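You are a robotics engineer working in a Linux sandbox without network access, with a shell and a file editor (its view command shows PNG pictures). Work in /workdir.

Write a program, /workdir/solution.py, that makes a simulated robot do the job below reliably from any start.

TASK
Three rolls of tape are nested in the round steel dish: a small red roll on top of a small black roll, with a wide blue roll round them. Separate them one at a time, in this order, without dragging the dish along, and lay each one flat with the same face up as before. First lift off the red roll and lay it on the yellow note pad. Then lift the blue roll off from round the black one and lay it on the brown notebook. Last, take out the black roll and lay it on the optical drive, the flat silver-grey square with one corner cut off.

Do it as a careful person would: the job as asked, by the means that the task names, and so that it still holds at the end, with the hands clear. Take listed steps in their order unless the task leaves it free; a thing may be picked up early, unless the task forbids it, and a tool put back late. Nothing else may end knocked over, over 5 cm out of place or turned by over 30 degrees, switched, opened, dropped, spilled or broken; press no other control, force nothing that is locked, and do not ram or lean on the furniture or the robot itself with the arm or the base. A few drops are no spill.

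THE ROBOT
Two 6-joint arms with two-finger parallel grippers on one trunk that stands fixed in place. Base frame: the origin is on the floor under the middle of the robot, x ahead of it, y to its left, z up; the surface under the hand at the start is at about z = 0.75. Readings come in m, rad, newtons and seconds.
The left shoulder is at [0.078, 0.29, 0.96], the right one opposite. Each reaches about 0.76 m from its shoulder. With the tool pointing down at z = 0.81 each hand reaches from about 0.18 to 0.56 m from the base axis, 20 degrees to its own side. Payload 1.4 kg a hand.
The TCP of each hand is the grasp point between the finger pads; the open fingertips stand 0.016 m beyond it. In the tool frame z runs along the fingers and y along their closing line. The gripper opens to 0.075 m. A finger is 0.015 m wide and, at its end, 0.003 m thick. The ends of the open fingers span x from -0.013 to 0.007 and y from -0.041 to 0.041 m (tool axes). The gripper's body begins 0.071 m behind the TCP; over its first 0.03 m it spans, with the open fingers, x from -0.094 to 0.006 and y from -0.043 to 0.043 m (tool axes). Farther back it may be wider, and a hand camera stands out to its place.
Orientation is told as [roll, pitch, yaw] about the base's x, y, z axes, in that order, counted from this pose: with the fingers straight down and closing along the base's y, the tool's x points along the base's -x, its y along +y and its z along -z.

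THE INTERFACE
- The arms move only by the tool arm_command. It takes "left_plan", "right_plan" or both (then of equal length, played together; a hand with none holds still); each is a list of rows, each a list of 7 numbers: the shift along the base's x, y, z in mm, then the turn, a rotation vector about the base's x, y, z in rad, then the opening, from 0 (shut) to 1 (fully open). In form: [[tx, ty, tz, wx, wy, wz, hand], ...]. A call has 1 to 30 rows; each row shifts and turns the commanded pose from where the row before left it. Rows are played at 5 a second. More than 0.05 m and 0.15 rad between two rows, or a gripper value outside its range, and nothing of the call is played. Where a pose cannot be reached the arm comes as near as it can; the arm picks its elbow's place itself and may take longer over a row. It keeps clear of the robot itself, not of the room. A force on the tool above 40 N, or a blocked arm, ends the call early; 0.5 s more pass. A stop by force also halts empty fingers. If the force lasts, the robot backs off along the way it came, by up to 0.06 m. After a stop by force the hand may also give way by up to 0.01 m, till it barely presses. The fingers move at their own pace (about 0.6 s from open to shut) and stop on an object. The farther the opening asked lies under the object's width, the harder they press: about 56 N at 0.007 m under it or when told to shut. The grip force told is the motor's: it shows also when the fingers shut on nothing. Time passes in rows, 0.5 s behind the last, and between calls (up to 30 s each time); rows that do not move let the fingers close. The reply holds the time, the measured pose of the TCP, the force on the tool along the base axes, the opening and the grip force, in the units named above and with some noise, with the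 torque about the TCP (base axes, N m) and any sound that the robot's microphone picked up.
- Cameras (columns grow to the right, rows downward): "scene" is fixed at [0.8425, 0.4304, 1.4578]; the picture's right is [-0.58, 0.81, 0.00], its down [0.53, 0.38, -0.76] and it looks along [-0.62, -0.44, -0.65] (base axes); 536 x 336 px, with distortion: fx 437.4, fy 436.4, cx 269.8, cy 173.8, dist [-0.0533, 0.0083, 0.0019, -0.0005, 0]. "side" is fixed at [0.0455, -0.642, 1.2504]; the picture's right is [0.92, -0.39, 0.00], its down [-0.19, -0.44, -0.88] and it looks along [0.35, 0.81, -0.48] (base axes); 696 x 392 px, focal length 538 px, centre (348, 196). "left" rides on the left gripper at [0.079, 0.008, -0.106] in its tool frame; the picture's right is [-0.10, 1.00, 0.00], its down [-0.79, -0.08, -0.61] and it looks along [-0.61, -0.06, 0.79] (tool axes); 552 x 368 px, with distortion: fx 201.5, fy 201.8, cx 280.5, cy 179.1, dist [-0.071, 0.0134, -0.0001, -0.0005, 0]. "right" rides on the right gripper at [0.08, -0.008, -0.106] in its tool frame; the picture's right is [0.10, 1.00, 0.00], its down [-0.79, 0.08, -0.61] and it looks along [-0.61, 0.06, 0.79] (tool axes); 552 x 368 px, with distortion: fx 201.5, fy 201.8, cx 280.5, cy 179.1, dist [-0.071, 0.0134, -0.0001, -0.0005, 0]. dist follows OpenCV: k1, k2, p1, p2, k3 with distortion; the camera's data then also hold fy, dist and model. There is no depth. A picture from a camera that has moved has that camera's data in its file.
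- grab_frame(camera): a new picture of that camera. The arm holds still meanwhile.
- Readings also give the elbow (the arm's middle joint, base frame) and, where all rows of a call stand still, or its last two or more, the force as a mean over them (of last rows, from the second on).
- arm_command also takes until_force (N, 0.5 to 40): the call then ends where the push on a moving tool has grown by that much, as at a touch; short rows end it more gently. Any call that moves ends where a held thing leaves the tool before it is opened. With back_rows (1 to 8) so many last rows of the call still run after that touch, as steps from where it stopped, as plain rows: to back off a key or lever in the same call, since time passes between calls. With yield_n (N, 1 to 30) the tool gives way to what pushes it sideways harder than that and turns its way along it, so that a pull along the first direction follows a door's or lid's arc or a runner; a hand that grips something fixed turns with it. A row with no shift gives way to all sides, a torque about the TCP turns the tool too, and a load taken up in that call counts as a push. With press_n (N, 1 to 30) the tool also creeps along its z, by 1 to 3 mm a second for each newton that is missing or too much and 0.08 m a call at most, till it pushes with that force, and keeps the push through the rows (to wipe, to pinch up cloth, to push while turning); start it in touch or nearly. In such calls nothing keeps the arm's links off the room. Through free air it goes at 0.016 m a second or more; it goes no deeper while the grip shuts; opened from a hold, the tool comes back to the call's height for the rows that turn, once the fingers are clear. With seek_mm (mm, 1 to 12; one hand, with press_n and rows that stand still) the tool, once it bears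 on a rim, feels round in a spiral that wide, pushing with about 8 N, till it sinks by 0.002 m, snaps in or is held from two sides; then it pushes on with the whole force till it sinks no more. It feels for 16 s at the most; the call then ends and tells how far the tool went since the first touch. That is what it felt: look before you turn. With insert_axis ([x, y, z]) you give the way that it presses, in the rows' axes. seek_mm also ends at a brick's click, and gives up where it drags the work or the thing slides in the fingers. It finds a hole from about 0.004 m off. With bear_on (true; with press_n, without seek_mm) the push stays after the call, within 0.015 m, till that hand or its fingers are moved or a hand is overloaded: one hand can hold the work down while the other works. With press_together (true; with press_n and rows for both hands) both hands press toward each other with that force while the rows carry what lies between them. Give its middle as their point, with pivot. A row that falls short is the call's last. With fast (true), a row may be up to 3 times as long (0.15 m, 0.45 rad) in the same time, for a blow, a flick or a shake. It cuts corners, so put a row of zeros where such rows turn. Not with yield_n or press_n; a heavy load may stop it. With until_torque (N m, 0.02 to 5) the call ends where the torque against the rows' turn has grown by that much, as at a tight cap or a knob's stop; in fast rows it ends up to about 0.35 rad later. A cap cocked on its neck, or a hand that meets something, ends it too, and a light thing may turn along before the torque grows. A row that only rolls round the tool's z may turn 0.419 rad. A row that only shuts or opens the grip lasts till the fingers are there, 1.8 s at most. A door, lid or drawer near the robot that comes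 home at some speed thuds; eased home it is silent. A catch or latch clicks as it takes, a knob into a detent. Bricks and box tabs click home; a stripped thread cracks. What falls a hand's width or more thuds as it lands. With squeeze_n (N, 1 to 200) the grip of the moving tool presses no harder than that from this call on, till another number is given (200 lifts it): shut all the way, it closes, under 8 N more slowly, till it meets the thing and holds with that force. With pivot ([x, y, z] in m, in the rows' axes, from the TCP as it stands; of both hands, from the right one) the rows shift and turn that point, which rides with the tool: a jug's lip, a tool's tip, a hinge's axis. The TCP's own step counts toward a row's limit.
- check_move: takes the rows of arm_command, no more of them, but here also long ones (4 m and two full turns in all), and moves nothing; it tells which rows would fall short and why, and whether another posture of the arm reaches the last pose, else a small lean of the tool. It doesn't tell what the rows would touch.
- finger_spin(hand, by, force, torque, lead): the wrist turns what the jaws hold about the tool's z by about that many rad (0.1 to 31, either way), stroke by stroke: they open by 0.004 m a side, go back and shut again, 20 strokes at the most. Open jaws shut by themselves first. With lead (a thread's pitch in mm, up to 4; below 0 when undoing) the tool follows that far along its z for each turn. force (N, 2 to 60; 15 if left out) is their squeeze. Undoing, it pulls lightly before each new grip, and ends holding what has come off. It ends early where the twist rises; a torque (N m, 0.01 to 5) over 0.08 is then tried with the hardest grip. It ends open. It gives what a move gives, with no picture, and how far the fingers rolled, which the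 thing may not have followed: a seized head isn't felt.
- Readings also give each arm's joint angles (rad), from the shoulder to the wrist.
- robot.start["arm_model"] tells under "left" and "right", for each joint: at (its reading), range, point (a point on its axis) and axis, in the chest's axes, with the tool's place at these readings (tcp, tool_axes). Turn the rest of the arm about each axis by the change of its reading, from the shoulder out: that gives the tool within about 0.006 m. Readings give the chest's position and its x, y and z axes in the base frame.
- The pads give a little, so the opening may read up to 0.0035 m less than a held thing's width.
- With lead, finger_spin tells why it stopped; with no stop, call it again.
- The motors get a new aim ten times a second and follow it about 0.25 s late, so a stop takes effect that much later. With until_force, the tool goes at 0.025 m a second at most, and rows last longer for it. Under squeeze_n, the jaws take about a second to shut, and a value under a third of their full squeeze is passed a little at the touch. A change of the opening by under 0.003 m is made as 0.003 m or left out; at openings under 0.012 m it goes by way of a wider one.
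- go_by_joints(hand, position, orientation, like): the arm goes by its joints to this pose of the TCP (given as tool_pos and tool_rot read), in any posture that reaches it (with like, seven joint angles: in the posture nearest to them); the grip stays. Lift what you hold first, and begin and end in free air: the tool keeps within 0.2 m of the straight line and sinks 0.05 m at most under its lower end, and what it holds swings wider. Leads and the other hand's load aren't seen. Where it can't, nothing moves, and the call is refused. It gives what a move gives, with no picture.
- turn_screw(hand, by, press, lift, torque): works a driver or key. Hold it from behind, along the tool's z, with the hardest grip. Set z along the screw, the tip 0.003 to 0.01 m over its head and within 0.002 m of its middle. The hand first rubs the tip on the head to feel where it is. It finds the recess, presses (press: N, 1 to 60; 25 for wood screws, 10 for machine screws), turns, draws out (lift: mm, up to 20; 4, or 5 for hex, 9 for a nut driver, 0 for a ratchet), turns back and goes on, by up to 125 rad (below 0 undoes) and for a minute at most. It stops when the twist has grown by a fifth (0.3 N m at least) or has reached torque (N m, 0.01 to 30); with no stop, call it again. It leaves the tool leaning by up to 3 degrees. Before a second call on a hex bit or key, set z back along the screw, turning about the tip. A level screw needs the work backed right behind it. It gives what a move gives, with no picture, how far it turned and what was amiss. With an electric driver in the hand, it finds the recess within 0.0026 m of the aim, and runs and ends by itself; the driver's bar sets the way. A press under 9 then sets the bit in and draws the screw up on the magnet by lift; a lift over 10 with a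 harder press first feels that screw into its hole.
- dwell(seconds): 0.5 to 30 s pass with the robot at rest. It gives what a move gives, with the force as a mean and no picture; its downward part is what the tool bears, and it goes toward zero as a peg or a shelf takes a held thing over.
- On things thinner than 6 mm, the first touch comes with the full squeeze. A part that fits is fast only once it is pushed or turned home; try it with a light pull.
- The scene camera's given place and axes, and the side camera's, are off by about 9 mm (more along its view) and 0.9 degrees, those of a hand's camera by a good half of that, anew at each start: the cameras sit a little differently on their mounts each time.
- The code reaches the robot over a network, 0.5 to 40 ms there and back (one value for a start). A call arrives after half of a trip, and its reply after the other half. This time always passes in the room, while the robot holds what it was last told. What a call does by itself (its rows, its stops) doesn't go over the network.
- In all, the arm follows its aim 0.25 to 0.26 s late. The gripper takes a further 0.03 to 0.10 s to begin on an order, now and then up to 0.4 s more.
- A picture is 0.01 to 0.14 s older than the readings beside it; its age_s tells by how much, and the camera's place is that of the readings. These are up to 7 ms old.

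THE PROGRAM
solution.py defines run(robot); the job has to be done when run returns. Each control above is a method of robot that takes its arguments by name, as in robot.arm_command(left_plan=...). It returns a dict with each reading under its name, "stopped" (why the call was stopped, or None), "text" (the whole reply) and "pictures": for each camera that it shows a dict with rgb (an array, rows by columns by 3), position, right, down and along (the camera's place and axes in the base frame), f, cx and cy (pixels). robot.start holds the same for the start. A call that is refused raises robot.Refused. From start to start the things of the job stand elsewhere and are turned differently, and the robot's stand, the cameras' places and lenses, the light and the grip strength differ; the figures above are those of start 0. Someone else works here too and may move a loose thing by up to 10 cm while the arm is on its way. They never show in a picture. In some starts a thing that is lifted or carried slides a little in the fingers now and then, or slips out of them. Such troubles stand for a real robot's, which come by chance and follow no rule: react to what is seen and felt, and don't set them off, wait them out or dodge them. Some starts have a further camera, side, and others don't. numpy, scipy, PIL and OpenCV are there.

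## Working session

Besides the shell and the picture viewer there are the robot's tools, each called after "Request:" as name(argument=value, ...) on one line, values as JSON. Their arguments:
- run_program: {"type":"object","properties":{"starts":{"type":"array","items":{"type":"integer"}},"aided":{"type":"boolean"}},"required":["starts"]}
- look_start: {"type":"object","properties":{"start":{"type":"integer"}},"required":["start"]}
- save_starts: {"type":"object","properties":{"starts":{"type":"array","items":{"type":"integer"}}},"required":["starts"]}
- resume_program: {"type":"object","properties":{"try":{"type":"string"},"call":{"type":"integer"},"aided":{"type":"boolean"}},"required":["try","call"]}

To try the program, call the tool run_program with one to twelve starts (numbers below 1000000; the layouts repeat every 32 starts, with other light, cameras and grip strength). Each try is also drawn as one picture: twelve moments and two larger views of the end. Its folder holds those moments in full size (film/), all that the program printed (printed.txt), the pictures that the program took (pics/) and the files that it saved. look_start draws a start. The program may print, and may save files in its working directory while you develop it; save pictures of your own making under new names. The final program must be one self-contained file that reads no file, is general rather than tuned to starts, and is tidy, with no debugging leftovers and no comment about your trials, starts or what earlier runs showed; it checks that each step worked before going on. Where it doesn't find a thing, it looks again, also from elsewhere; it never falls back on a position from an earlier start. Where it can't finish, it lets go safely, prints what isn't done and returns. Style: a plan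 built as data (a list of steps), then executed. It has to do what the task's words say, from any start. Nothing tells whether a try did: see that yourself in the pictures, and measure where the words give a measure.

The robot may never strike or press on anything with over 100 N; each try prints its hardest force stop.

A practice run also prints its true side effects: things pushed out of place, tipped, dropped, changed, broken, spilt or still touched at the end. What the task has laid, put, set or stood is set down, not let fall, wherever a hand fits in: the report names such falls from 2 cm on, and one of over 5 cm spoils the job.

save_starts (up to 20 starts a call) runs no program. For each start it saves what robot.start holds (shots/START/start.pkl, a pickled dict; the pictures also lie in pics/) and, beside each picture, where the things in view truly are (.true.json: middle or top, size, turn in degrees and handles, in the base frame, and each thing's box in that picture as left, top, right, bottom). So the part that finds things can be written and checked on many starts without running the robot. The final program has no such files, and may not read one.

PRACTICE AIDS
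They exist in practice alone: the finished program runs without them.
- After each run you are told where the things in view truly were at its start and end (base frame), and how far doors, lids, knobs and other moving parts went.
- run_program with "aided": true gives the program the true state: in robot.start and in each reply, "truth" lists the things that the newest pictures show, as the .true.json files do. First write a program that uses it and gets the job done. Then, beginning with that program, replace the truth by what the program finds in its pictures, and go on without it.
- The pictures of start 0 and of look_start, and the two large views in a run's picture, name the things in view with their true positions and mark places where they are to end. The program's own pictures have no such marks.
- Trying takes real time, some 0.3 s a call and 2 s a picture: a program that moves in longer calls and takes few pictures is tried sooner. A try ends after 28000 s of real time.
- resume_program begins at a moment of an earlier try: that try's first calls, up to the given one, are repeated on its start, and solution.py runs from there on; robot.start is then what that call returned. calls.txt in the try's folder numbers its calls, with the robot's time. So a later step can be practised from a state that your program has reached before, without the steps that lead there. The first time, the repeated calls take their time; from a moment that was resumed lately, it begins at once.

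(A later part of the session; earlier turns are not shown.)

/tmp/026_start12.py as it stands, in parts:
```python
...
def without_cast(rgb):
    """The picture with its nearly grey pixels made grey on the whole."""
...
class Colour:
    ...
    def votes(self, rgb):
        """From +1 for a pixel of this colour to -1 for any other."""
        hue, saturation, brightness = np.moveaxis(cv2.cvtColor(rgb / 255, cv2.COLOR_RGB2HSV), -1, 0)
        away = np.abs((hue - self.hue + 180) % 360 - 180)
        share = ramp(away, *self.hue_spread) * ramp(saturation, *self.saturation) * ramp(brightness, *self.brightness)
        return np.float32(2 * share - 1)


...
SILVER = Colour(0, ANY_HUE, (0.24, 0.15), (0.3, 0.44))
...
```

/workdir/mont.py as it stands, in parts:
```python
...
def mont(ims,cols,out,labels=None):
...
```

```bash
cd /workdir && sed -n 900,1391p solution.py
```

```text
            if thing is not sought and not self.shows_nearby(view, thing):
                continue
            hand.doubt = hand.doubt + DOUBT_PER_THING
            area = around(place if thing is sought else self.centre(thing))
            if thing in self.loose:
                seen = thing is sought and self.sight_loose(view, thing, area)
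            else:
                clear = self.past_others(view, thing)
                near = self.near_match(hand, clear, thing, 0.2) if thing in self.poses else None
                widely = thing is sought or isinstance(thing, RoundThing)
                far = self.far_match(hand, clear, thing, area) if widely else None
                moved = far and (not near or far.worth > 1.15 * near.worth)
                seen = self.sight_flat(hand, thing, far if moved else near, found)
            if seen:
                found.add(thing)
        return found


# ---------------------------------------------------------------- choosing grips and places

PINCH = np.array([-0.001, 0.0, 0.010])
TIP_CORNERS = np.array([[0.005, 0.0, 0.016], [-0.002, 0.0, 0.016]])
CAMERA_BOX = np.array(list(product((0.056, 0.085, 0.112), (-0.034, 0, 0.034), (-0.086, -0.14))))
GRIP_DEPTH = {RED: 0.012, BLUE: 0.015, BLACK: 0.014}
LEAN_COSTS = {15: 0, 20: 1, 7: 1.5, 25: 2, 30: 3, 0: 3, 35: 5, 40: 8, 45: 13}
SWINGS, MOST_TILT = np.radians(np.arange(-90, 91, 15)), np.radians(57)
CARRY_LEVEL = FIRST_LEVELS[DISH] + 0.014
LOOK_LEVEL, LOOK_LEAN = TABLE + 0.13, np.radians(15)
NEAREST_X = 0.3
DETOUR_COST = 40


@dataclass
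class Grip:
    """A way to take a roll: across the whole of it (side 0), or by its wall at one side."""
    hand: Hand
    roll: Roll
    side: int
    lean: float
    depth: float
    heading: float = 0.0

    @property
    def width(self):
        return self.roll.radius - self.roll.hole if self.side else 2 * self.roll.radius

    @property
    def opening(self):
        return self.width + 0.0045 if self.side else FULL_OPENING

    @property
    def release_opening(self):
        return self.width + min(0.016, self.roll.hole / 2) if self.side else FULL_OPENING

    @property
    def hold(self):
        """The tool's pose in the roll's frame."""
        rotation = tool_pose((0, 0, 0), 0, self.lean)[:3, :3]
        wall, lowest = (self.roll.hole + self.roll.radius) / 2, (TIP_CORNERS @ rotation.T)[:, 2].min()
        return pose([-(rotation @ PINCH)[0], self.side * wall, -lowest - self.depth], rotation)

    def tool_at(self, frame, height=0.0):
        return lying(frame[:3, 3] + height * frame[:3, 2], self.heading, frame[:3, 2]) @ self.hold


def cheapest(hand, goals, costs, spare, lifts=(0.0, 0.04)):
    """The index and cost of the cheapest goal that the hand reaches and can rise from; the cost may be infinite."""
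    order = np.argsort(costs)[:np.isfinite(costs).sum()]
    for chunk in np.split(order, range(40, len(order), 160)) if len(order) else ():
        reached = hand.reaches(np.concatenate([shifted(goals[chunk], lift * UP) for lift in lifts]), spare)
        reached = reached.reshape(len(lifts), -1).all(0)
        if reached.any():
            return chunk[reached.argmax()], costs[chunk[reached.argmax()]]
    return 0, np.inf


def crowding(world, goals, opening, wanted):
    """One for each millimetre that the hand at these goals lacks of the wanted room."""
    fingers = [finger_edges(opening, side, (16, 8, 0, -10, -25, -50, -70)).reshape(-1, 3) for side in (-1, 1)]
    points = carry_each(goals, np.vstack(fingers + [CAMERA_BOX]))
    room = np.minimum(world.clearance(points), points[..., 2].min(1) - TABLE)
    return np.where(room > -0.005, 1000 * np.maximum(0, wanted - room), np.inf)


def choose_seat(world, grip, hold, places, costs, spare):
    """The best pose of the held roll on one of these places, and its cost."""
    seats = np.array([lying(place + grip.roll.height * UP, grip.hand.linkage.bearing(place) + swing)
                      for place in places for swing in SWINGS])
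    room = world.clearance(carry_each(shifted(seats, 0.004 * UP), grip.roll.corners), but=[grip.roll])
    costs = np.add.outer(costs, np.abs(SWINGS)).ravel() + 2000 * np.maximum(0, 0.003 - room)
    costs += crowding(world, seats @ hold, grip.release_opening, 0.004)
    index, cost = cheapest(grip.hand, seats @ hold, costs, spare)
    return seats[index], cost


def seat_on(world, grip, hold, support, spare):
    """The held roll's pose on the support, as near to the middle as reach and room allow, and its cost."""
    distances = np.arange(0.004, 0.75 * support.leeway, 0.004)
    ways = round_directions(6) @ turn(UP * grip.hand.linkage.bearing(world.centre(support))).T
    offsets = np.vstack([np.zeros(3), *np.multiply.outer(distances, ways)])
    costs = np.linalg.norm(offsets, axis=1) / 0.0025
    return choose_seat(world, grip, hold, world.centre(support) + offsets, costs, spare)


def seat_aside(world, grip, hold, overview, near):
    """The held roll's pose on a bare part of the table, near this place."""
    places = np.array(list(product(np.arange(NEAREST_X + 0.05, 0.56, 0.03), np.arange(-0.5, 0.51, 0.03), [TABLE])))
    sizes = np.linspace(0, grip.roll.radius + 0.035, 6)
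    discs = places[:, None] + np.vstack([size * round_directions(24) for size in sizes])
    clutter = sample(overview.rgb, overview.project(discs)).std(1).mean(1)
    crowded = np.maximum(0, -world.clearance(discs))
    costs = np.linalg.norm(places - near, axis=1) / 0.02 + clutter / 2 + 4000 * crowded
    return choose_seat(world, grip, hold, places, costs, 0.01)[0]


def choose_grip(world, hands, roll, support, failures):
    """The grip that suits both the roll and its support best; tool poses that have failed count against it."""
    frame, best, least = world.poses[roll], None, np.inf
    sides = (0, -1, 1) if 2 * roll.radius < FULL_OPENING else (-1, 1)
    for shallower, lean, side, hand in product((0, 0.004), LEAN_COSTS, sides, hands):
        grip = Grip(hand, roll, side, np.radians(lean), GRIP_DEPTH[roll] - shallower)
        cost = (LEAN_COSTS[lean] + shallower / 0.001 + 6 * (side != 0 and 0 in sides)
                + np.linalg.norm(frame[:2, 3] - hand.linkage.foot[:2]) / 0.2)
        if cost >= least:
            continue
        turned = [replace(grip, heading=hand.linkage.bearing(frame[:3, 3]) + swing) for swing in SWINGS]
        goals = np.array([option.tool_at(frame) for option in turned])
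        way_down = [shifted(goals, height * frame[:3, 2]) for height in (0.035, 0.02, 0.01, 0)]
        costs = cost + 2 * np.abs(SWINGS) + np.max([crowding(world, step, grip.opening, 0.002) for step in way_down], 0)
        costs[-goals[:, 2, 2] < np.cos(MOST_TILT)] = np.inf
        for failure in failures:
            costs += 5 * (np.abs(goals - failure)[:, :3] < [0.3, 0.3, 0.3, 0.02]).all((1, 2))
        index, cost = cheapest(hand, goals, np.where(costs < least, costs, np.inf), 0.008)
        if cost < least:
            cost += min(seat_on(world, grip, grip.hold, support, 0.01)[1], DETOUR_COST)
        if cost < least:
            best, least = turned[index], cost
    if best is None:
        raise Setback(f"no hand gets at the {roll.name}")
    return best


def choose_viewpoint(hand, view, stance, place, radius, side, elsewhere=False):
    """The tool pose that shows most of a ring round the place, from this side; stance is the pose right over it."""
    offsets = list(product(np.arange(-0.28, 0.05, 0.04), np.arange(-0.16, 0.17, 0.04), [0]))
    swings = np.repeat(np.linspace(-1.6, 1.6, 9), len(offsets))
    spots = np.array([lying(place * [1, 1, 0], hand.linkage.bearing(place) + swing) @ pose(offset)
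                      for swing, offset in zip(swings, offsets * 9)])
    goals = spots @ stance
    ring = carry_each(hand.tool @ np.linalg.inv(goals), place + radius * round_directions(36))
    shares = sample(cv2.erode(view.free, np.ones((15, 15))), view.project(ring)).mean(1)
    facing = unit((goals @ hand.mount)[:, :3, 3] - place)[:, :2] @ side[:2]
    ways = np.linalg.norm(goals[:, :3, 3] - hand.tool[:3, 3], axis=1)
    costs = (2 * np.linalg.norm(spots[:, :2, 3] - place[:2], axis=1) + 0.5 * ways - shares - facing
             + 0.1 * np.abs(swings) + 2 * (spots[:, 0, 3] < NEAREST_X) + elsewhere * (ways < 0.07))
    index, cost = cheapest(hand, goals, costs, 0.006, lifts=(0.0,))
    return goals[index] if np.isfinite(cost) else hand.tool


# ---------------------------------------------------------------- the job

NEARBY = np.array([[0, 0, 0], [-0.08, 0, 0], [0, 0.1, 0], [0, -0.1, 0], [0.08, 0, 0]])
EMPTY_WIDTH = 0.004


class Job:
    """The hands, what is known of the things, and the roll being carried: its grip and its pose in the tool frame."""

    def __init__(self, robot):
        self.robot, self.world = robot, World()
        self.hands = [Hand(robot, name) for name in ("left", "right")]
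        self.hand = self.grip = self.held = self.overview = None
        self.dropped, self.failures, self.times_lost = False, [], dict.fromkeys(TOP_DOWN, 0)

    # Getting about

    def park(self, hand, heading_degrees=120):
        side = np.sign(hand.linkage.foot[1])
        hand.rise_to(LOOK_LEVEL - 0.01, pace=0.03)
        hand.move(tool_pose([0.13, side * 0.57, TABLE + 0.21], side * np.radians(heading_degrees), 0), pace=0.045)

    def use(self, hand):
        """Work with this hand, or with none, and have the other out of the way."""
        if self.hand not in (None, hand):
            self.park(self.hand)
        self.hand = hand

    def hand_for(self, place):
        """The hand on this place's side, with a liking for the one that is at work."""
        return min(self.hands, key=lambda hand: abs(place[1] - hand.linkage.foot[1]) - 0.3 * (hand is self.hand))

    def regain(self):
        """Feel whether a roll is in the hand, and rise clear of the things."""
        if self.hand is None:
            return
        self.hand.pause()
        if self.grip and self.hand.width < EMPTY_WIDTH:
            self.let_go(dropped=True)
        if self.grip:
            self.lift()
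        else:
            self.hand.rise_to(min(self.hand.tool[2, 3] + 0.025, LOOK_LEVEL - 0.04), pace=0.01)
            self.hand.rise_to(LOOK_LEVEL - 0.04, pace=0.025)
            self.hand.opening = FULL_OPENING

    # Looking

    def held_pose(self):
        return self.hand.tool @ self.held

    def look(self):
        """A picture from the hand; a carried roll is measured in it and marked as being in the way."""
        view = self.hand.look()
        if self.grip:
            self.measure_held(view)
            view.cover(carry(self.held_pose(), self.grip.roll.corners))
        return view

    def measure_held(self, view):
        roll, tool = self.grip.roll, self.hand.tool
        matches = convincing([match_from(view, roll, self.held_pose(), NEARLY_KNOWN)], 0.3, 0.65, -1)
        if not matches:
            slides = [pose([along, 0, out] + PINCH, turn([0, twist, 0])) @ pose(-PINCH) for along, out, twist
                      in product((-0.008, 0, 0.008), (-0.003, 0.004, 0.011), (-0.4, -0.2, 0, 0.2, 0.4))]
            matches = convincing([match_from(view, roll, tool @ slide @ self.held, NEARLY_KNOWN) for slide in slides],
                                 0.3, 0.5, -1)
        match = best_of(matches)
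        if match is None:
            self.hand.pause()
        if self.hand.width < EMPTY_WIDTH:
            raise Setback(f"the {roll.name} has slipped out")
        if match:
            normal = match.pose[:3, 2]
            forward = unit(np.cross(tool[:3, 1], normal))
            self.held = inverse(tool) @ pose(match.pose[:3, 3], np.c_[forward, np.cross(normal, forward), normal])

    def follow(self, thing, needed=True):
        """See again a thing that the hand is closing in on; one that only hides from close by is trusted in the end."""
        if not self.world.track(self.hand, self.look(), thing) and needed and self.times_lost[thing] < 3:
            self.times_lost[thing] += 1
            raise Setback(f"the {thing.name} is not where it was")

    def inspect(self, thing, place, side, elsewhere=False):
        """Go where the place shows well and look for the thing there; return all that was found."""
        hand = self.hand
        view = hand.last_view()
        if self.grip:
            view.cover(carry(self.held_pose(), self.grip.roll.corners))
            stance = pose((CARRY_LEVEL + self.grip.roll.height) * UP) @ inverse(self.held)
            hand.move(choose_viewpoint(hand, view, stance, place, 0.85 * thing.radius, side), pace=0.025)
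        else:
            stance = tool_pose(LOOK_LEVEL * UP, 0, LOOK_LEAN)
            hand.move(choose_viewpoint(hand, view, stance, place, 0.08, side, elsewhere), pace=0.045)
        return self.world.search(hand, self.look(), thing, place)

    def fixed_views(self):
        self.use(None)
        for camera in ("scene", "side"):
            if camera in self.robot.start["pictures"]:
                yield View(self.robot.grab_frame(camera=camera)["pictures"][camera])

    def places_for(self, thing):
        """Where to look for a thing, and from which side: round its last place, where a fixed camera shows it,
        then all over the table. A roll that does not show at once may have fallen and lean on something."""
        world = self.world
        for index, offset in enumerate(NEARBY if thing in world.poses else ()):
            if index and thing in world.loose:
                yield world.centre(thing), unit(offset)
            yield world.centre(thing) + offset, UP
            self.hand.doubt = FIRST_DOUBT
            if index and isinstance(thing, Roll):
                world.loose.setdefault(thing, [])
        if not self.grip:
            if any(world.scan(view, thing) for view in self.fixed_views()):
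                yield from product(world.centre(thing) + NEARBY, [UP])
            for y, x in product(np.linspace(-0.5, 0.5, 5), (0.36, 0.58)):
                yield np.array([x, y, world.level(thing)]), UP

    def locate(self, thing, hand=None):
        """Find a thing with a hand's camera; return all that showed with it, or nothing."""
        world = self.world
        for place, side in self.places_for(thing):
            if not self.grip:
                self.use(hand or self.hand_for(place))
            if thing in world.loose:
                world.loose[thing] = []
            found = self.inspect(thing, place, side)
            if thing not in found and world.loose.get(thing):
                found = self.inspect(thing, world.centre(thing), world.poses[thing][:3, 2], elsewhere=True)
            if thing in found:
                return found
        if not self.grip:
            raise Setback(f"the {thing.name} is nowhere to be seen")
        return set()

    # Handling

    def pick(self, roll, support):
        world = self.world
        grip = choose_grip(world, self.hands, roll, support, self.failures)
        if grip.hand is not self.hand:
            self.locate(roll, grip.hand)
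            grip = choose_grip(world, [grip.hand], roll, support, self.failures)
        self.failures.append(grip.tool_at(world.poses[roll]))
        self.line_up(grip)
        self.reach_down(grip)
        self.close(grip)
        self.failures.clear()
        self.look()
        self.lift()

    def line_up(self, grip):
        """Bring the fingertips just over their places at the roll."""
        def over(height):
            return grip.tool_at(self.world.poses[grip.roll], grip.depth + height)

        hand, tolerance = self.hand, 0.0007 if grip.side else 0.0015
        hand.opening = grip.opening
        hand.move(hand.drawn_in(shifted(over(0.025), 0.035 * UP)), pace=0.04)
        hand.move(over(0.025), pace=0.02)
        self.follow(grip.roll)
        for attempt in range(6):
            hand.settle(over(0.005), tolerance, pace=0.01)
            self.follow(grip.roll)
            miss = carry(inverse(over(0.005)), hand.tool[:3, 3])
            if np.all(np.abs(miss) < (1 + attempt / 5) * np.array([0.002, tolerance, 0.0025])):
                return
        raise Setback(f"the fingers do not line up with the {grip.roll.name}")

    def reach_down(self, grip):
        """Slide the fingers down beside the roll, and see that nothing holds them up."""
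        def check(height):
            miss = carry(inverse(grip.tool_at(self.world.poses[grip.roll], height)), self.hand.tool[:3, 3])
            if np.linalg.norm(miss) > 0.008:
                raise Setback(f"the fingers do not get down beside the {grip.roll.name}")

        self.hand.move(grip.tool_at(self.world.poses[grip.roll], 0.003), pace=0.006)
        check(0.003)
        self.hand.settle(grip.tool_at(self.world.poses[grip.roll]), 0.002, pace=0.004)
        self.follow(grip.roll, needed=False)
        check(0.0)

    def close(self, grip):
        hand = self.hand
        self.grip, self.held = grip, inverse(hand.tool) @ self.world.poses.pop(grip.roll)
        self.world.loose.pop(grip.roll, None)
        hand.set_opening(0.0)
        hand.pause()
        if abs(hand.width - grip.width) > 0.005:
            self.let_go(dropped=True)
            hand.set_opening(grip.opening)
            raise Setback(f"the fingers did not shut on the {grip.roll.name} as they should")

    def lift(self):
        lowest = carry(self.held_pose(), self.grip.roll.corners)[:, 2].min()
        self.hand.rise_to(self.hand.tool[2, 3] + CARRY_LEVEL - lowest, pace=0.008)

    def let_go(self, dropped):
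        """Note that the roll is out of the hand: lying where it was held, or loose somewhere near."""
        self.world.poses[self.grip.roll] = self.held_pose()
        if dropped:
            self.world.loose[self.grip.roll] = []
        self.grip, self.held, self.dropped = None, None, dropped

    def lay(self, support):
        """Lay the held roll on the support; where that cannot be done with this grip, lay it aside."""
        world, roll = self.world, self.grip.roll
        found = self.locate(support)
        seat, cost = seat_on(world, self.grip, inverse(self.held), support, 0.004)
        if not found or not np.isfinite(cost):
            self.lay_aside(world.centre(support))
            return
        offset = shifted(seat, -world.centre(support))
        self.lower(lambda: shifted(offset, world.centre(support)), support)
        world.poses[roll] = lying(np.r_[world.centre(roll)[:2], world.level(support) + roll.height])

    def lay_aside(self, near):
        roll = self.grip.roll
        seat = seat_aside(self.world, self.grip, inverse(self.held), self.overview, near)
        self.lower(lambda: seat, None)
        self.world.poses[roll] = seat

    def lower(self, seat, support):
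        """Bring the held roll down in stages, looking after each, then press it lightly on its seat and open."""
        def goal(height):
            return shifted(seat(), height * UP) @ inverse(self.held)

        def watch(needed):
            return self.follow(support, needed) if support else self.look()

        hand, grip = self.hand, self.grip
        hand.move(hand.drawn_in(goal(CARRY_LEVEL + grip.roll.height - seat()[2, 3])), pace=0.025)
        watch(needed=True)
        for height in (0.022, 0.007):
            hand.settle(goal(height), 0.002, pace=0.012)
            watch(needed=height > 0.01)
        hand.move(goal(-0.003), pace=0.004)
        watch(needed=False)
        miss = (self.held_pose() - seat())[:3, 3]
        if np.hypot(*miss[:2]) > 0.009 or miss[2] > 0.006:
            raise Setback(f"the {grip.roll.name} did not come down on its place")
        self.let_go(dropped=False)
        hand.set_opening(grip.release_opening)

    # The steps of the plan; each tells whether its aim is seen to be met

    def prepare(self):
        for hand in self.hands:
            for heading_degrees in (120, 90, 150):
                self.park(hand, heading_degrees)
                if hand.calibrate():
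                    break
        return True

    def survey(self):
        world, wanted = self.world, (RED, BLUE, PAD, NOTEBOOK, DRIVE)
        for view in self.fixed_views():
            self.overview = self.overview or view
            if all([thing in world.poses or world.scan(view, thing) for thing in wanted]):
                break
        for thing in wanted:
            if thing not in world.poses:
                self.locate(thing)
        for thing in (BLACK, DISH):
            world.poses[thing] = lying(np.r_[world.centre(BLUE)[:2], FIRST_LEVELS[thing]])
        return True

    def transfer(self, roll, support):
        """A roll that fell is taken up again wherever it lies, so that it ends up set down."""
        def laid():
            return not self.dropped and self.world.lies_on(roll, support)

        if not self.grip:
            if not self.dropped and not laid():
                self.locate(support)
            if support not in self.locate(roll) and laid():
                self.locate(support)
            if laid():
                return True
            self.pick(roll, support)
        self.lay(support)
        return False

    def withdraw(self):
        if self.grip:
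            self.lay_aside(self.held_pose()[:3, 3])
            return False
        self.use(None)
        return True


# ---------------------------------------------------------------- the plan

@dataclass(frozen=True)
class Step:
    aim: str
    action: object
    things: tuple = ()


PLAN = [
    Step("clear the view and check the hand cameras", Job.prepare),
    Step("find the rolls and their places", Job.survey),
    Step("lay the red roll on the yellow note pad", Job.transfer, (RED, PAD)),
    Step("lay the blue roll on the brown notebook", Job.transfer, (BLUE, NOTEBOOK)),
    Step("lay the black roll on the optical drive", Job.transfer, (BLACK, DRIVE)),
    Step("see that the blue roll still lies on the notebook", Job.transfer, (BLUE, NOTEBOOK)),
    Step("see that the red roll still lies on the note pad", Job.transfer, (RED, PAD)),
]
LAST_STEP = Step("let go and draw the hands clear", Job.withdraw)
ATTEMPTS = 10


def carry_out(job, step):
    for _ in range(ATTEMPTS):
        try:
            job.regain()
            if step.action(job, *step.things):
                return True
        except Setback as setback:
            print(f"Setback in '{step.aim}': {setback}")
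    return False


def run(robot):
    job, undone = Job(robot), list(PLAN)
    while undone and carry_out(job, undone[0]):
        undone.pop(0)
    if not carry_out(job, LAST_STEP):
        undone.append(LAST_STEP)
    for step in undone:
        print(f"Not done: {step.aim}")
```

```bash
cd /workdir && cat runs/032_start144007/calls.txt | cut -c1-150 | sed -n 130,330p; ls runs/032_start144007/pics | grep png | tr '\n' ' '
```

```text
130 176.3 s arm_command
131 176.3 s grab_frame
132 180.7 s arm_command
133 180.8 s grab_frame
134 183.3 s arm_command
135 183.3 s grab_frame
136 186.9 s arm_command
137 186.9 s grab_frame
138 189.7 s arm_command
139 189.7 s grab_frame
140 190.8 s dwell
141 193.2 s arm_command
142 193.2 s grab_frame
143 195.4 s arm_command
144 195.4 s grab_frame
145 198.0 s arm_command
146 198.0 s grab_frame
147 201.6 s arm_command
148 201.6 s grab_frame
149 204.9 s arm_command
150 205.0 s grab_frame
151 207.1 s arm_command
152 207.1 s grab_frame
153 208.2 s dwell
154 209.5 s arm_command
155 211.9 s arm_command
156 211.9 s grab_frame
157 214.1 s arm_command
158 214.1 s grab_frame
159 216.6 s arm_command
160 216.7 s grab_frame
161 220.2 s arm_command
162 220.2 s grab_frame
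163 223.6 s arm_command
164 223.6 s grab_frame
165 227.1 s arm_command
166 227.1 s grab_frame
167 229.1 s arm_command
168 229.1 s grab_frame
169 230.5 s arm_command
170 230.5 s grab_frame
171 232.7 s arm_command
172 232.7 s grab_frame
173 234.1 s arm_command
174 235.1 s dwell
175 237.0 s arm_command
176 238.4 s arm_command
177 242.4 s arm_command
178 242.4 s grab_frame
179 246.2 s arm_command
180 246.2 s grab_frame
181 250.4 s arm_command
182 251.9 s arm_command
183 252.0 s grab_frame
184 253.8 s arm_command
185 255.1 s arm_command
186 255.1 s grab_frame
187 257.3 s arm_command
188 258.7 s arm_command
189 258.7 s grab_frame
190 260.1 s arm_command
191 261.1 s dwell
192 261.2 s grab_frame
193 264.4 s arm_command
194 266.7 s arm_command
195 266.8 s grab_frame
196 268.9 s arm_command
197 268.9 s grab_frame
198 271.5 s arm_command
199 271.5 s grab_frame
200 274.9 s arm_command
201 274.9 s grab_frame
202 277.5 s arm_command
203 277.5 s grab_frame
204 280.5 s arm_command
205 280.5 s grab_frame
206 282.5 s arm_command
207 282.5 s grab_frame
208 283.9 s arm_command
209 283.9 s grab_frame
210 285.6 s arm_command
211 285.7 s grab_frame
212 287.0 s arm_command
213 288.1 s dwell
214 290.0 s arm_command
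215 291.6 s arm_command
216 295.6 s arm_command
217 295.6 s grab_frame
218 299.2 s arm_command
219 299.2 s grab_frame
220 303.6 s arm_command
221 305.3 s arm_command
222 305.4 s grab_frame
223 307.2 s arm_command
224 307.2 s grab_frame
225 309.0 s arm_command
226 310.3 s arm_command
227 312.1 s arm_command
228 313.6 s arm_command
229 313.6 s grab_frame
230 315.0 s arm_command
231 316.1 s dwell
232 316.1 s grab_frame
233 319.1 s arm_command
234 321.4 s arm_command
235 321.4 s grab_frame
236 323.4 s arm_command
237 323.4 s grab_frame
238 326.0 s arm_command
239 326.0 s grab_frame
240 329.4 s arm_command
241 329.5 s grab_frame
242 332.1 s arm_command
243 332.1 s grab_frame
244 335.1 s arm_command
245 335.1 s grab_frame
246 337.1 s arm_command
247 337.1 s grab_frame
248 338.5 s arm_command
249 339.6 s arm_command
250 340.8 s arm_command
251 341.9 s arm_command
252 341.9 s grab_frame
253 344.5 s arm_command
254 344.5 s grab_frame
255 345.9 s arm_command
256 346.9 s dwell
257 348.8 s arm_command
258 350.4 s arm_command
259 354.4 s arm_command
260 354.4 s grab_frame
261 358.0 s arm_command
262 358.0 s grab_frame
263 362.4 s arm_command
264 363.9 s arm_command
265 363.9 s grab_frame
266 365.7 s arm_command
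267 365.8 s grab_frame
268 367.8 s arm_command
269 369.1 s arm_command
270 370.8 s arm_command
271 372.6 s arm_command
272 372.6 s grab_frame
273 374.0 s arm_command
274 375.0 s dwell
275 375.1 s grab_frame
276 378.0 s arm_command
277 380.4 s arm_command
278 380.4 s grab_frame
279 383.0 s arm_command
280 383.0 s grab_frame
281 384.1 s dwell
282 385.6 s arm_command
283 388.0 s arm_command
284 388.1 s grab_frame
285 390.0 s arm_command
286 390.0 s grab_frame
287 392.5 s arm_command
288 392.6 s grab_frame
289 395.9 s arm_command
290 395.9 s grab_frame
291 397.7 s arm_command
292 397.7 s grab_frame
293 399.5 s arm_command
294 399.5 s grab_frame
295 400.9 s arm_command
296 402.1 s arm_command
297 403.4 s arm_command
298 404.5 s arm_command
299 404.6 s grab_frame
300 407.4 s arm_command
301 407.4 s grab_frame
302 408.8 s arm_command
303 409.8 s dwell
304 412.0 s arm_command
305 413.3 s arm_command
306 417.5 s arm_command
307 417.5 s grab_frame
308 418.7 s dwell
309 424.4 s arm_command
310 431.0 s arm_command
311 431.1 s grab_frame
312 432.4 s dwell
313 434.6 s arm_command
314 434.6 s grab_frame
315 435.9 s dwell
316 441.7 s arm_command
000_left.png 000_right.png 000_scene.png 000_side.png 004_left.png 006_left.png 010_right.png 012_right.png 013_scene.png 016_right.png 018_right.png 022_right.png 024_right.png 029_right.png 032_right.png 036_right.png 038_right.png 040_right.png 043_right.png 045_right.png 052_right.png 056_right.png 058_right.png 062_right.png 068_right.png 072_right.png 078_right.png 084_right.png 088_right.png 092_right.png 094_right.png 099_right.png 101_right.png 103_right.png 111_right.png 114_right.png 117_right.png 124_left.png 127_left.png 133_left.png 139_left.png 143_left.png 149_left.png 152_left.png 155_left.png 158_left.png 160_left.png 162_left.png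 164_left.png 168_left.png 170_left.png 172_left.png 175_left.png 177_left.png 179_left.png 183_left.png 186_left.png 188_left.png 190_left.png 192_left.png 195_left.png 197_left.png 199_left.png 201_left.png 208_left.png 210_left.png 213_left.png 216_left.png 220_left.png 223_left.png 226_left.png 229_left.png 231_left.png 233_left.png 235_left.png 237_left.png 239_left.png 242_left.png 244_left.png 250_left.png 253_left.png 256_left.png 258_left.png 263_left.png 267_left.png 270_left.png 272_left.png 274_left.png 276_left.png 279_left.png 281_left.png 283_left.png 288_left.png 290_left.png 297_left.png 299_left.png 302_left.png 304_left.png 310_left.png 313_left.png 316_left.png 318_left.png 322_left.png 325_left.png 327_left.png 329_left.png 331_left.png 333_left.png 338_left.png 340_left.png 347_left.png 351_right.png 355_right.png 
```

```bash
cd /workdir && cat build.sh; echo ----; cat dbg.py; echo ----; cat replay.py; echo ----; cat src/z_dev.py; echo; ls
```

```text
#!/bin/bash
cd /workdir
if [ "$1" = final ]; then cat src/[a-y]_*.py | grep -vE '^\s*(note|show|report)\(' > solution.py; else cat src/[a-z]_*.py | sed "s/^_DROPS = 0/_DROPS = ${1:-0}/" > solution.py; fi
python3 -m py_compile solution.py
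----
from replay import *
from mont import mont
import sys
ims=[]
for a in sys.argv[1:]:
    run,n,*nm=a.split(':'); n=int(n); out=[]
    def patch(G):
        mf=G['match_from']
        def m(view,thing,guess,cov,*pr):
            r=mf(view,thing,guess,cov,*pr)
            if G['F'].i==n: out.append((view,view.pose.copy(),view.free.copy(),thing,guess,r))
            return r
        G['match_from']=m
    G=replay(run,n,patch=patch)
    th=[o[3] for o in out if not nm or nm[0] in o[3].name][-1]; out=[o for o in out if o[3] is th]; view=out[0][0]; view.pose=out[0][1]
    im=cv2.resize((view.rgb[...,::-1]*(.75+.25*out[0][2][...,None])).astype(np.uint8),None,fx=1.4,fy=1.4)
    best=max(out,key=lambda o:o[5].worth)
    for col,f in (((0,0,255),out[0][4]),((255,0,255),best[5].pose),((0,255,0),out[0][5].pose)):
        for p in view.project(G['carry'](f,th.outline.points)): cv2.circle(im,tuple(np.round((p+.5)*1.4-.5).astype(int).tolist()),0,col,-1)
    ims.append(im); print(a,th.name,[np.round([r.seen,r.agreement,r.colours],2).tolist() for *_,r in out][:8])
mont(ims,2,'v/m.png',sys.argv[1:])
----
import sys,os
from lg import *
class End(Exception): pass
class Fake:
    class Refused(Exception): pass
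    def __init__(s,L,stop): s.L=L; s.i=0; s.start=L[0][2]; s.stop=stop
    def __getattr__(s,name):
        def call(**k):
            s.i+=1
            if s.i>=len(s.L) or s.i>s.stop: raise End()
            assert s.L[s.i][0]==name,(s.i,s.L[s.i][0],name)
            return s.L[s.i][2]
        return call
def replay(run,stop=9999,src=None,patch=None,quiet=True):
    G={'__name__':'replay'}
    import types; m=types.ModuleType('replay'); sys.modules['replay']=m; G=m.__dict__
    exec(compile(open(src or f'runs/{run}/solution.py').read(),src or f'runs/{run}/solution.py','exec'),G)
    if quiet: G['_NOTES']=open('/dev/null','w')
    F=Fake(load(run),stop); G['F']=F
    if patch: patch(G)
    try: G['run'](F)
    except End: pass
    return G
----


# ---- development only
import pickle as _pickle, os as _os, traceback as _tb
np.set_printoptions(precision=2, suppress=True, linewidth=170)
_LOG = []; _N = [0]; _NOTES = open('notes.txt', 'w') if __name__ != 'replay' else None
def note(*a):
    print(_N[0], *[('%.4g' % x if isinstance(x, float) else x) for x in a], file=_NOTES, flush=True)
def show(view, thing, match):
    note('  see', thing.name, None if match is None else np.array([match.seen, match.agreement, match.colours]))
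    if __name__ == 'replay' and not _os.environ.get('SHOW'): return
    _os.makedirs('ov', exist_ok=True)
    im = cv2.resize((view.rgb[..., ::-1] * (0.75 + 0.25 * view.free[..., None])).astype(np.uint8), None, fx=1.5, fy=1.5)
    if match is not None:
        for p in view.project(carry(match.pose, thing.outline.points)):
            cv2.circle(im, tuple(np.round((p + .5) * 1.5 - .5).astype(int).tolist()), 0, (0, 255, 0), -1)
    cv2.imwrite('ov/%03d_%s.jpg' % (_N[0], thing.name.split()[0]), im, [1, 92])
_TRUTH = {}
_NAMES = {'yellow note pad': 'sticky notes', 'brown notebook': 'brown notebook', 'optical drive': 'optical drive', 'blue roll': 'masking tape', 'red roll': 'insulating tape', 'black roll': 'insulating tape', 'steel dish': 'dish'}
def report(hand, thing, frame):
    errs = [(frame[:3, 3] - t['centre'] - UP * thing.height / 2) * 1000 for t in _TRUTH.get('now', []) if _NAMES[thing.name] in t['name']]
    note('    at', frame[:3, 3].round(3).tolist(), 'tilt %.0f' % np.degrees(np.arccos(min(1, frame[2, 2]))), 'err', min(errs, key=np.linalg.norm).round(1) if errs else None,
         hand.name[0], 'lift %.1f' % (hand.lift * 1000), 'skew', np.degrees(turn_vector(hand.skew))[:2], 'sd', (np.sqrt(np.diag(hand.doubt)) * [1000, 57.3, 57.3]).round(1), 'elbow %.2f' % hand.angles[2])
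_DROPS = 0
class _Spy:
    _dropped = (); _raise = None; _last = None
    def _drop(s, k):
        key = next(iter(k)); rows = k[key]; hand = key[:-5]
        if rows[0][6] or not s._last or s._last[hand + '_width'] < 0.01: return
        import sys; f = sys._getframe()
        while f and not isinstance(f.f_locals.get('self'), Job): f = f.f_back
        job = f.f_locals['self']; way = np.cumsum(np.hypot(*np.array(rows)[:, :2].T))
        if not job.grip or job.grip.roll in s._dropped or way[-1] < 30: return
        rng = np.random.default_rng(int(abs(s.start['left_tool_pos'][0]) * 1e4) + len(s._dropped) + 7 * _DROPS)
        s._dropped += (job.grip.roll,)
        at = int(np.searchsorted(way, rng.uniform(0.0, min(way[-1], 130))))
        if _DROPS >= 100:
            pts = job.held_pose()[:2, 3] + np.cumsum(np.array(rows)[:, :2], 0) / 1000
            at = int(np.argmax(np.linalg.norm(pts - job.world.centre(DISH)[:2], axis=1) > rng.uniform(0.045, 0.085)))
        g = min(1.0, (s._last[hand + '_width'] + 0.014) / 0.075)
        rest = np.array(rows[at:])[:, :6]
        k[key] = rows[:at] + [[0] * 6 + [0]] * 2 + [[0] * 6 + [g]] * 4 + [[0] * 6 + [0]] * 5
        h = job.hand; aim = h.aim
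        for r in rows[:at]: aim = nudged(aim, np.r_[np.array(r[:3]) / 1000, r[3:6]])
        note('DEV DROP', job.grip.roll.name, at); s._raise = (h, aim)
    def __init__(s, robot): s._r = robot; s.start = robot.start; s.Refused = robot.Refused; _LOG.append(('start', {}, robot.start))
    def __getattr__(s, name):
        def call(**k):
            if name == 'arm_command' and _DROPS > 0: s._drop(k)
            r = getattr(s._r, name)(**k); _N[0] += 1; _LOG.append((name, k, r))
            if 'left_width' in r: s._last = r
            if 'truth' in r and name == 'grab_frame': _TRUTH['now'] = r['truth']['things'] if isinstance(r['truth'], dict) else r['truth']
            odd = [l[:170] for l in r['text'].split('\n') if name != 'grab_frame' and not l.startswith(('left_', 'right_', 'clock', 'chest')) and 'joints allow' not in l]
            if r.get('stopped') or odd: note('   !!', r.get('clock'), odd or r['stopped'])
            if getattr(s, '_raise', None):
                h, aim = s._raise; s._raise = None; h.take_readings(r); h.aim = aim; raise Setback('dev drop')
            return r
        return call
def _mover():
    rng = None; count = {}
    def wrap(name, pick):
        old = getattr(Job, name)
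        def new(job, *a, **k):
            nonlocal rng
            rng = rng or np.random.default_rng(int(abs(job.robot.start['left_tool_pos'][0]) * 1e4) - _DROPS)
            thing = pick(job, *a)
            if thing and (name, thing) not in count:
                count[name, thing] = 1
                if rng.random() < 0.4:
                    w = job.world; a0 = rng.uniform(0, 6.28); d = rng.uniform(0.04, 0.1) * np.array([np.cos(a0), np.sin(a0), 0]); base = w.poses[thing]
                    spin = turn(UP * rng.uniform(-0.5, 0.5))
                    for o in list(w.poses):
                        if apart(w.poses[o], base) < 0.03: w.poses[o] = pose(w.centre(o) + d, spin @ w.poses[o][:3, :3])
                    note('DEV MOVE', name, thing.name, d * 1000)
            return old(job, *a, **k)
        setattr(Job, name, new)
    wrap('locate', lambda job, thing, *a: thing if thing in job.world.poses else None)
    wrap('line_up', lambda job, grip: grip.roll)
    wrap('lower', lambda job, seat, support: support)
if -99 < _DROPS < 0: _mover()
if _DROPS == -99:
    _lay = Job.lay; _done = set()
    def _forced(job, support):
        if support not in _done:
            _done.add(support); job.locate(support); note('DEV MOVE aside', support.name); return job.lay_aside(job.world.centre(support))
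        return _lay(job, support)
    Job.lay = _forced
_RESUME = None
class _Hybrid:
    def __init__(s, robot):
        s._r = robot; s._i = 0; s.Refused = robot.Refused; s._L = _pickle.load(open('/workdir/runs/%s/log.pkl' % _RESUME[0], 'rb'))[:_RESUME[1] + 1]
        for _, _, r in s._L:
            for p in r.get('pictures', {}).values(): p['rgb'] = cv2.imdecode(p['rgb'], 1)
        s.start = s._L[0][2]
    def __getattr__(s, name):
        def call(**k):
            s._i += 1
            if s._i >= len(s._L): return getattr(s._r, name)(**k)
            assert s._L[s._i][0] == name, (s._i, name)
            return s._L[s._i][2]
        return call
_run = run
def run(robot):
    if _RESUME and __name__ != 'replay': robot = _Hybrid(robot)
    try: _run(_Spy(robot))
    except Exception: note(_tb.format_exc()); raise
    finally:
        if __name__ != 'replay':
            for _, _, r in _LOG:
                for p in r.get('pictures', {}).values(): p['rgb'] = cv2.imencode('.png', p['rgb'])[1]
            _pickle.dump(_LOG, open('log.pkl', 'wb'))

__pycache__
an1.pkl
an1.py
build.sh
cam.py
cols.py
dbg.py
ed.py
fing.pkl
fing1.py
fing2.py
fing_fit.pkl
kin.py
lg.py
lo.py
mont.py
ortho.py
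pics
probe2.py
replay.py
runs
shots
sm.py
solution.py
solution_025.py
src
src_v1
start0
t1.py
t_cmp.py
t_err.py
t_ik.py
t_nb.py
t_nb2.py
t_nb3.py
t_pad.py
t_plan.py
t_scene.py
t_tilt.py
t_wb.py
t_wb2.py
tab.py
v
wb.pkl
```

```bash
cd /workdir && cat mont.py && python3 - <<'E'
import cv2
from mont import mont
names=['124','152','155','158','160','162','164','168','170','172','175','177']
ims=[cv2.imread(f'runs/032_start144007/pics/{n}_left.png') for n in names]
mont(ims,3,'v/m.png',names)
E
```

```text
import cv2,sys,numpy as np
def mont(ims,cols,out,labels=None):
    h=max(i.shape[0] for i in ims); w=max(i.shape[1] for i in ims)
    rows=(len(ims)+cols-1)//cols
    M=np.zeros((rows*h,cols*w,3),np.uint8)
    for k,i in enumerate(ims):
        i=i.copy()
        if labels: cv2.putText(i,str(labels[k]),(3,14),0,0.5,(0,255,255),1)
        M[k//cols*h:k//cols*h+i.shape[0],k%cols*w:k%cols*w+i.shape[1]]=i
    cv2.imwrite(out,M)
if __name__=='__main__':
    out=sys.argv[1];cols=int(sys.argv[2]);fs=sys.argv[3:]
    mont([cv2.imread(f) for f in fs],cols,out,[f[-28:] for f in fs])
```

View /workdir/v/m.png

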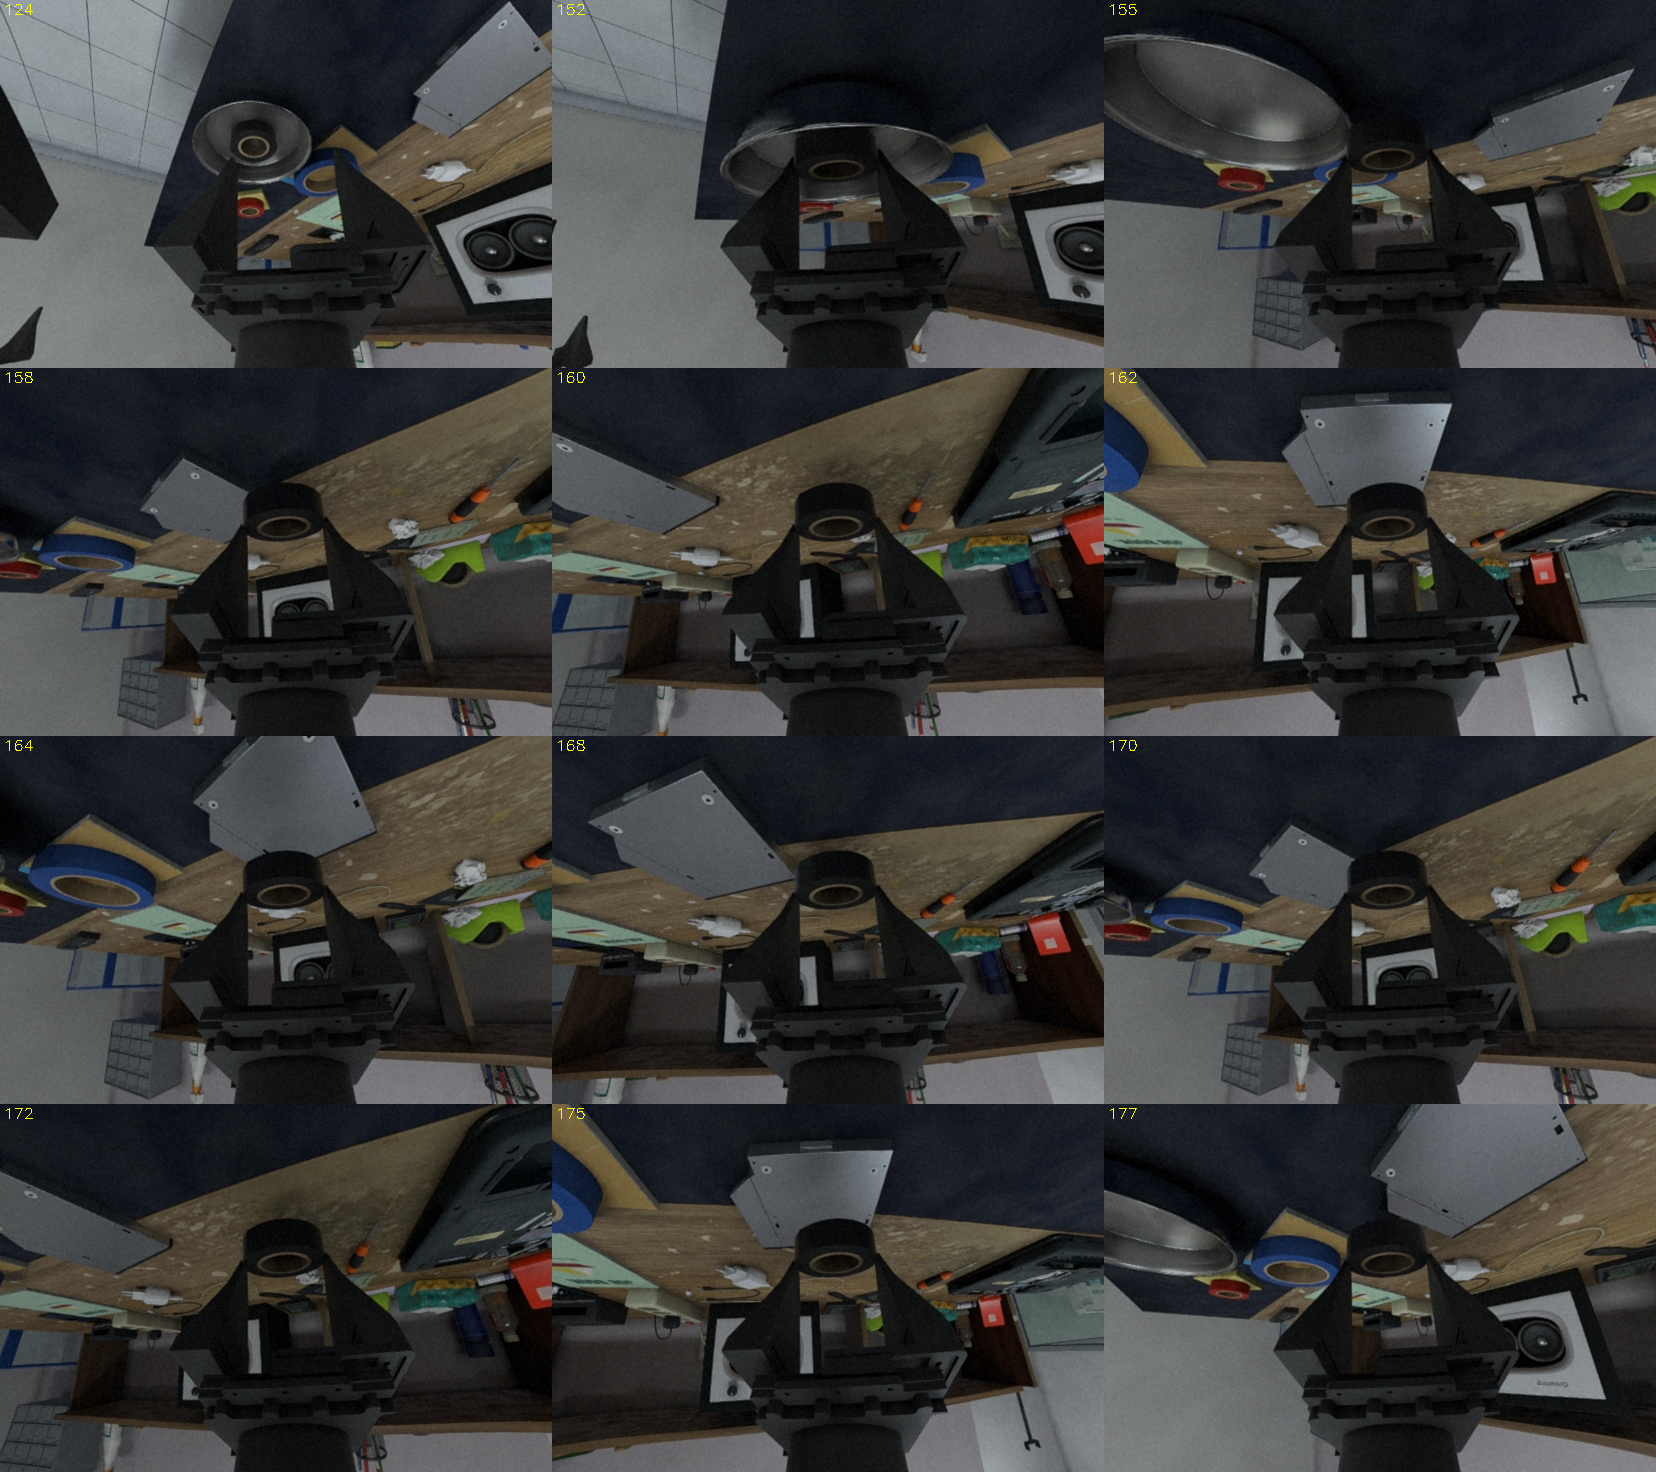

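```bash
cd /workdir && python3 - <<'E'
import cv2,numpy as np,solution as S
spots={'124':(480,70),'155':(460,110),'158':(195,135),'160':(60,115),'162':(270,80),'164':(290,60),'168':(140,100),'170':(200,130),'172':(60,115),'175':(265,90),'177':(380,50)}
for n,(x,y) in spots.items():
    rgb=cv2.imread(f'runs/032_start144007/pics/{n}_left.png')[...,::-1].astype(np.float32)
    w=cv2.GaussianBlur(S.without_cast(rgb),(0,0),.6).astype(np.float32)
    p=w[y-10:y+10,x-15:x+15]
    hsv=cv2.cvtColor(p/255,cv2.COLOR_RGB2HSV).reshape(-1,3)
    v=w.max(2)/255
    print(n,np.median(hsv,0).round(2),'vote %.2f'%S.SILVER.votes(p).mean(),'picture pct',np.percentile(v,[50,90,99]).round(2))
E
cat lg.py; cat t_wb2.py | head -60; ls runs | wc -l; ls runs/*/log.pkl | wc -l; ls shots | wc -l
```

```text
124 [2.3587e+02 3.0000e-02 4.6000e-01] vote 1.00 picture pct [0.33 0.57 0.63]
155 [2.05e+02 5.00e-02 3.50e-01] vote -0.29 picture pct [0.16 0.42 0.52]
158 [2.1273e+02 5.0000e-02 3.5000e-01] vote -0.35 picture pct [0.18 0.41 0.51]
160 [1.9676e+02 5.0000e-02 3.6000e-01] vote -0.08 picture pct [0.2  0.41 0.57]
162 [2.1697e+02 3.0000e-02 3.7000e-01] vote -0.02 picture pct [0.2  0.51 0.61]
164 [2.1081e+02 4.0000e-02 3.1000e-01] vote -0.77 picture pct [0.24 0.4  0.53]
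168 [2.1096e+02 4.0000e-02 3.5000e-01] vote -0.24 picture pct [0.15 0.41 0.57]
170 [2.125e+02 5.000e-02 3.600e-01] vote -0.14 picture pct [0.19 0.42 0.53]
172 [1.9553e+02 5.0000e-02 3.1000e-01] vote -0.81 picture pct [0.15 0.34 0.49]
175 [2.228e+02 3.000e-02 3.300e-01] vote -0.57 picture pct [0.17 0.46 0.55]
177 [2.1999e+02 5.0000e-02 4.2000e-01] vote 0.77 picture pct [0.26 0.48 0.55]
import pickle, cv2, numpy as np
def load(run):
    L = pickle.load(open(f'runs/{run}/log.pkl','rb'))
    for _,_,r in L:
        for p in r.get('pictures',{}).values():
            if p['rgb'].ndim<3: p['rgb']=cv2.imdecode(p['rgb'],1)
    return L
import pickle,numpy as np,cv2
D=pickle.load(open('wb.pkl','rb'))
np.set_printoptions(precision=2,suppress=True,linewidth=170)
def hsv(c): return cv2.cvtColor(np.float32(np.array(c)/255)[None],cv2.COLOR_RGB2HSV)[0]
def grey(ims,it=3):
    p=np.float32(np.vstack([i.reshape(-1,3) for i in ims])); p=p[(p.max(1)<245)&(p.min(1)>15)]; g=np.ones(3)
    for s in (0.25,0.15,0.1,0.1):
        q=p/g; sat=1-q.min(1)/q.max(1); m=p[sat<s].mean(0); g=m/m.mean()
    return g
rows=[]
for r,o in D.items():
    for h in('left','right'):
        oo=[x for x in o if x[0]==h]
        if not oo: continue
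        f=np.median([x[4] for x in oo],0); gf=f/f.mean()
        gg=grey([oo[0][6]])
        for x in oo: rows.append((r,h,x[1],x[3],x[5],gf,gg,x[4]/x[4].mean(),grey([x[6]])))
for th in sorted({x[2] for x in rows}):
    R=[x for x in rows if x[2]==th]; print(th,len(R),'colours pct',np.percentile([x[4] for x in R],[0,1,5,50]))
    for nm,k in(('raw',None),('finger',5),('finger1',7),('grey first',6),('grey each',8)):
        H=hsv([x[3]/(1 if k is None else np.where(x[3].max()>250,1,x[k])) for x in R]); hue=(H[:,0]+60)%360-60
        print('   %-10s'%nm,'hue',np.percentile(hue,[0,1,10,50,90,99,100]).round(0),'sat',np.percentile(H[:,1],[0,1,10,50,90,99,100]))
seen=set()
for x in rows:
    if (x[0],x[1]) not in seen and np.abs(x[5]-1).max()>0.07: seen.add((x[0],x[1])); print(x[0],x[1],x[5],x[6])
163
115
40
```

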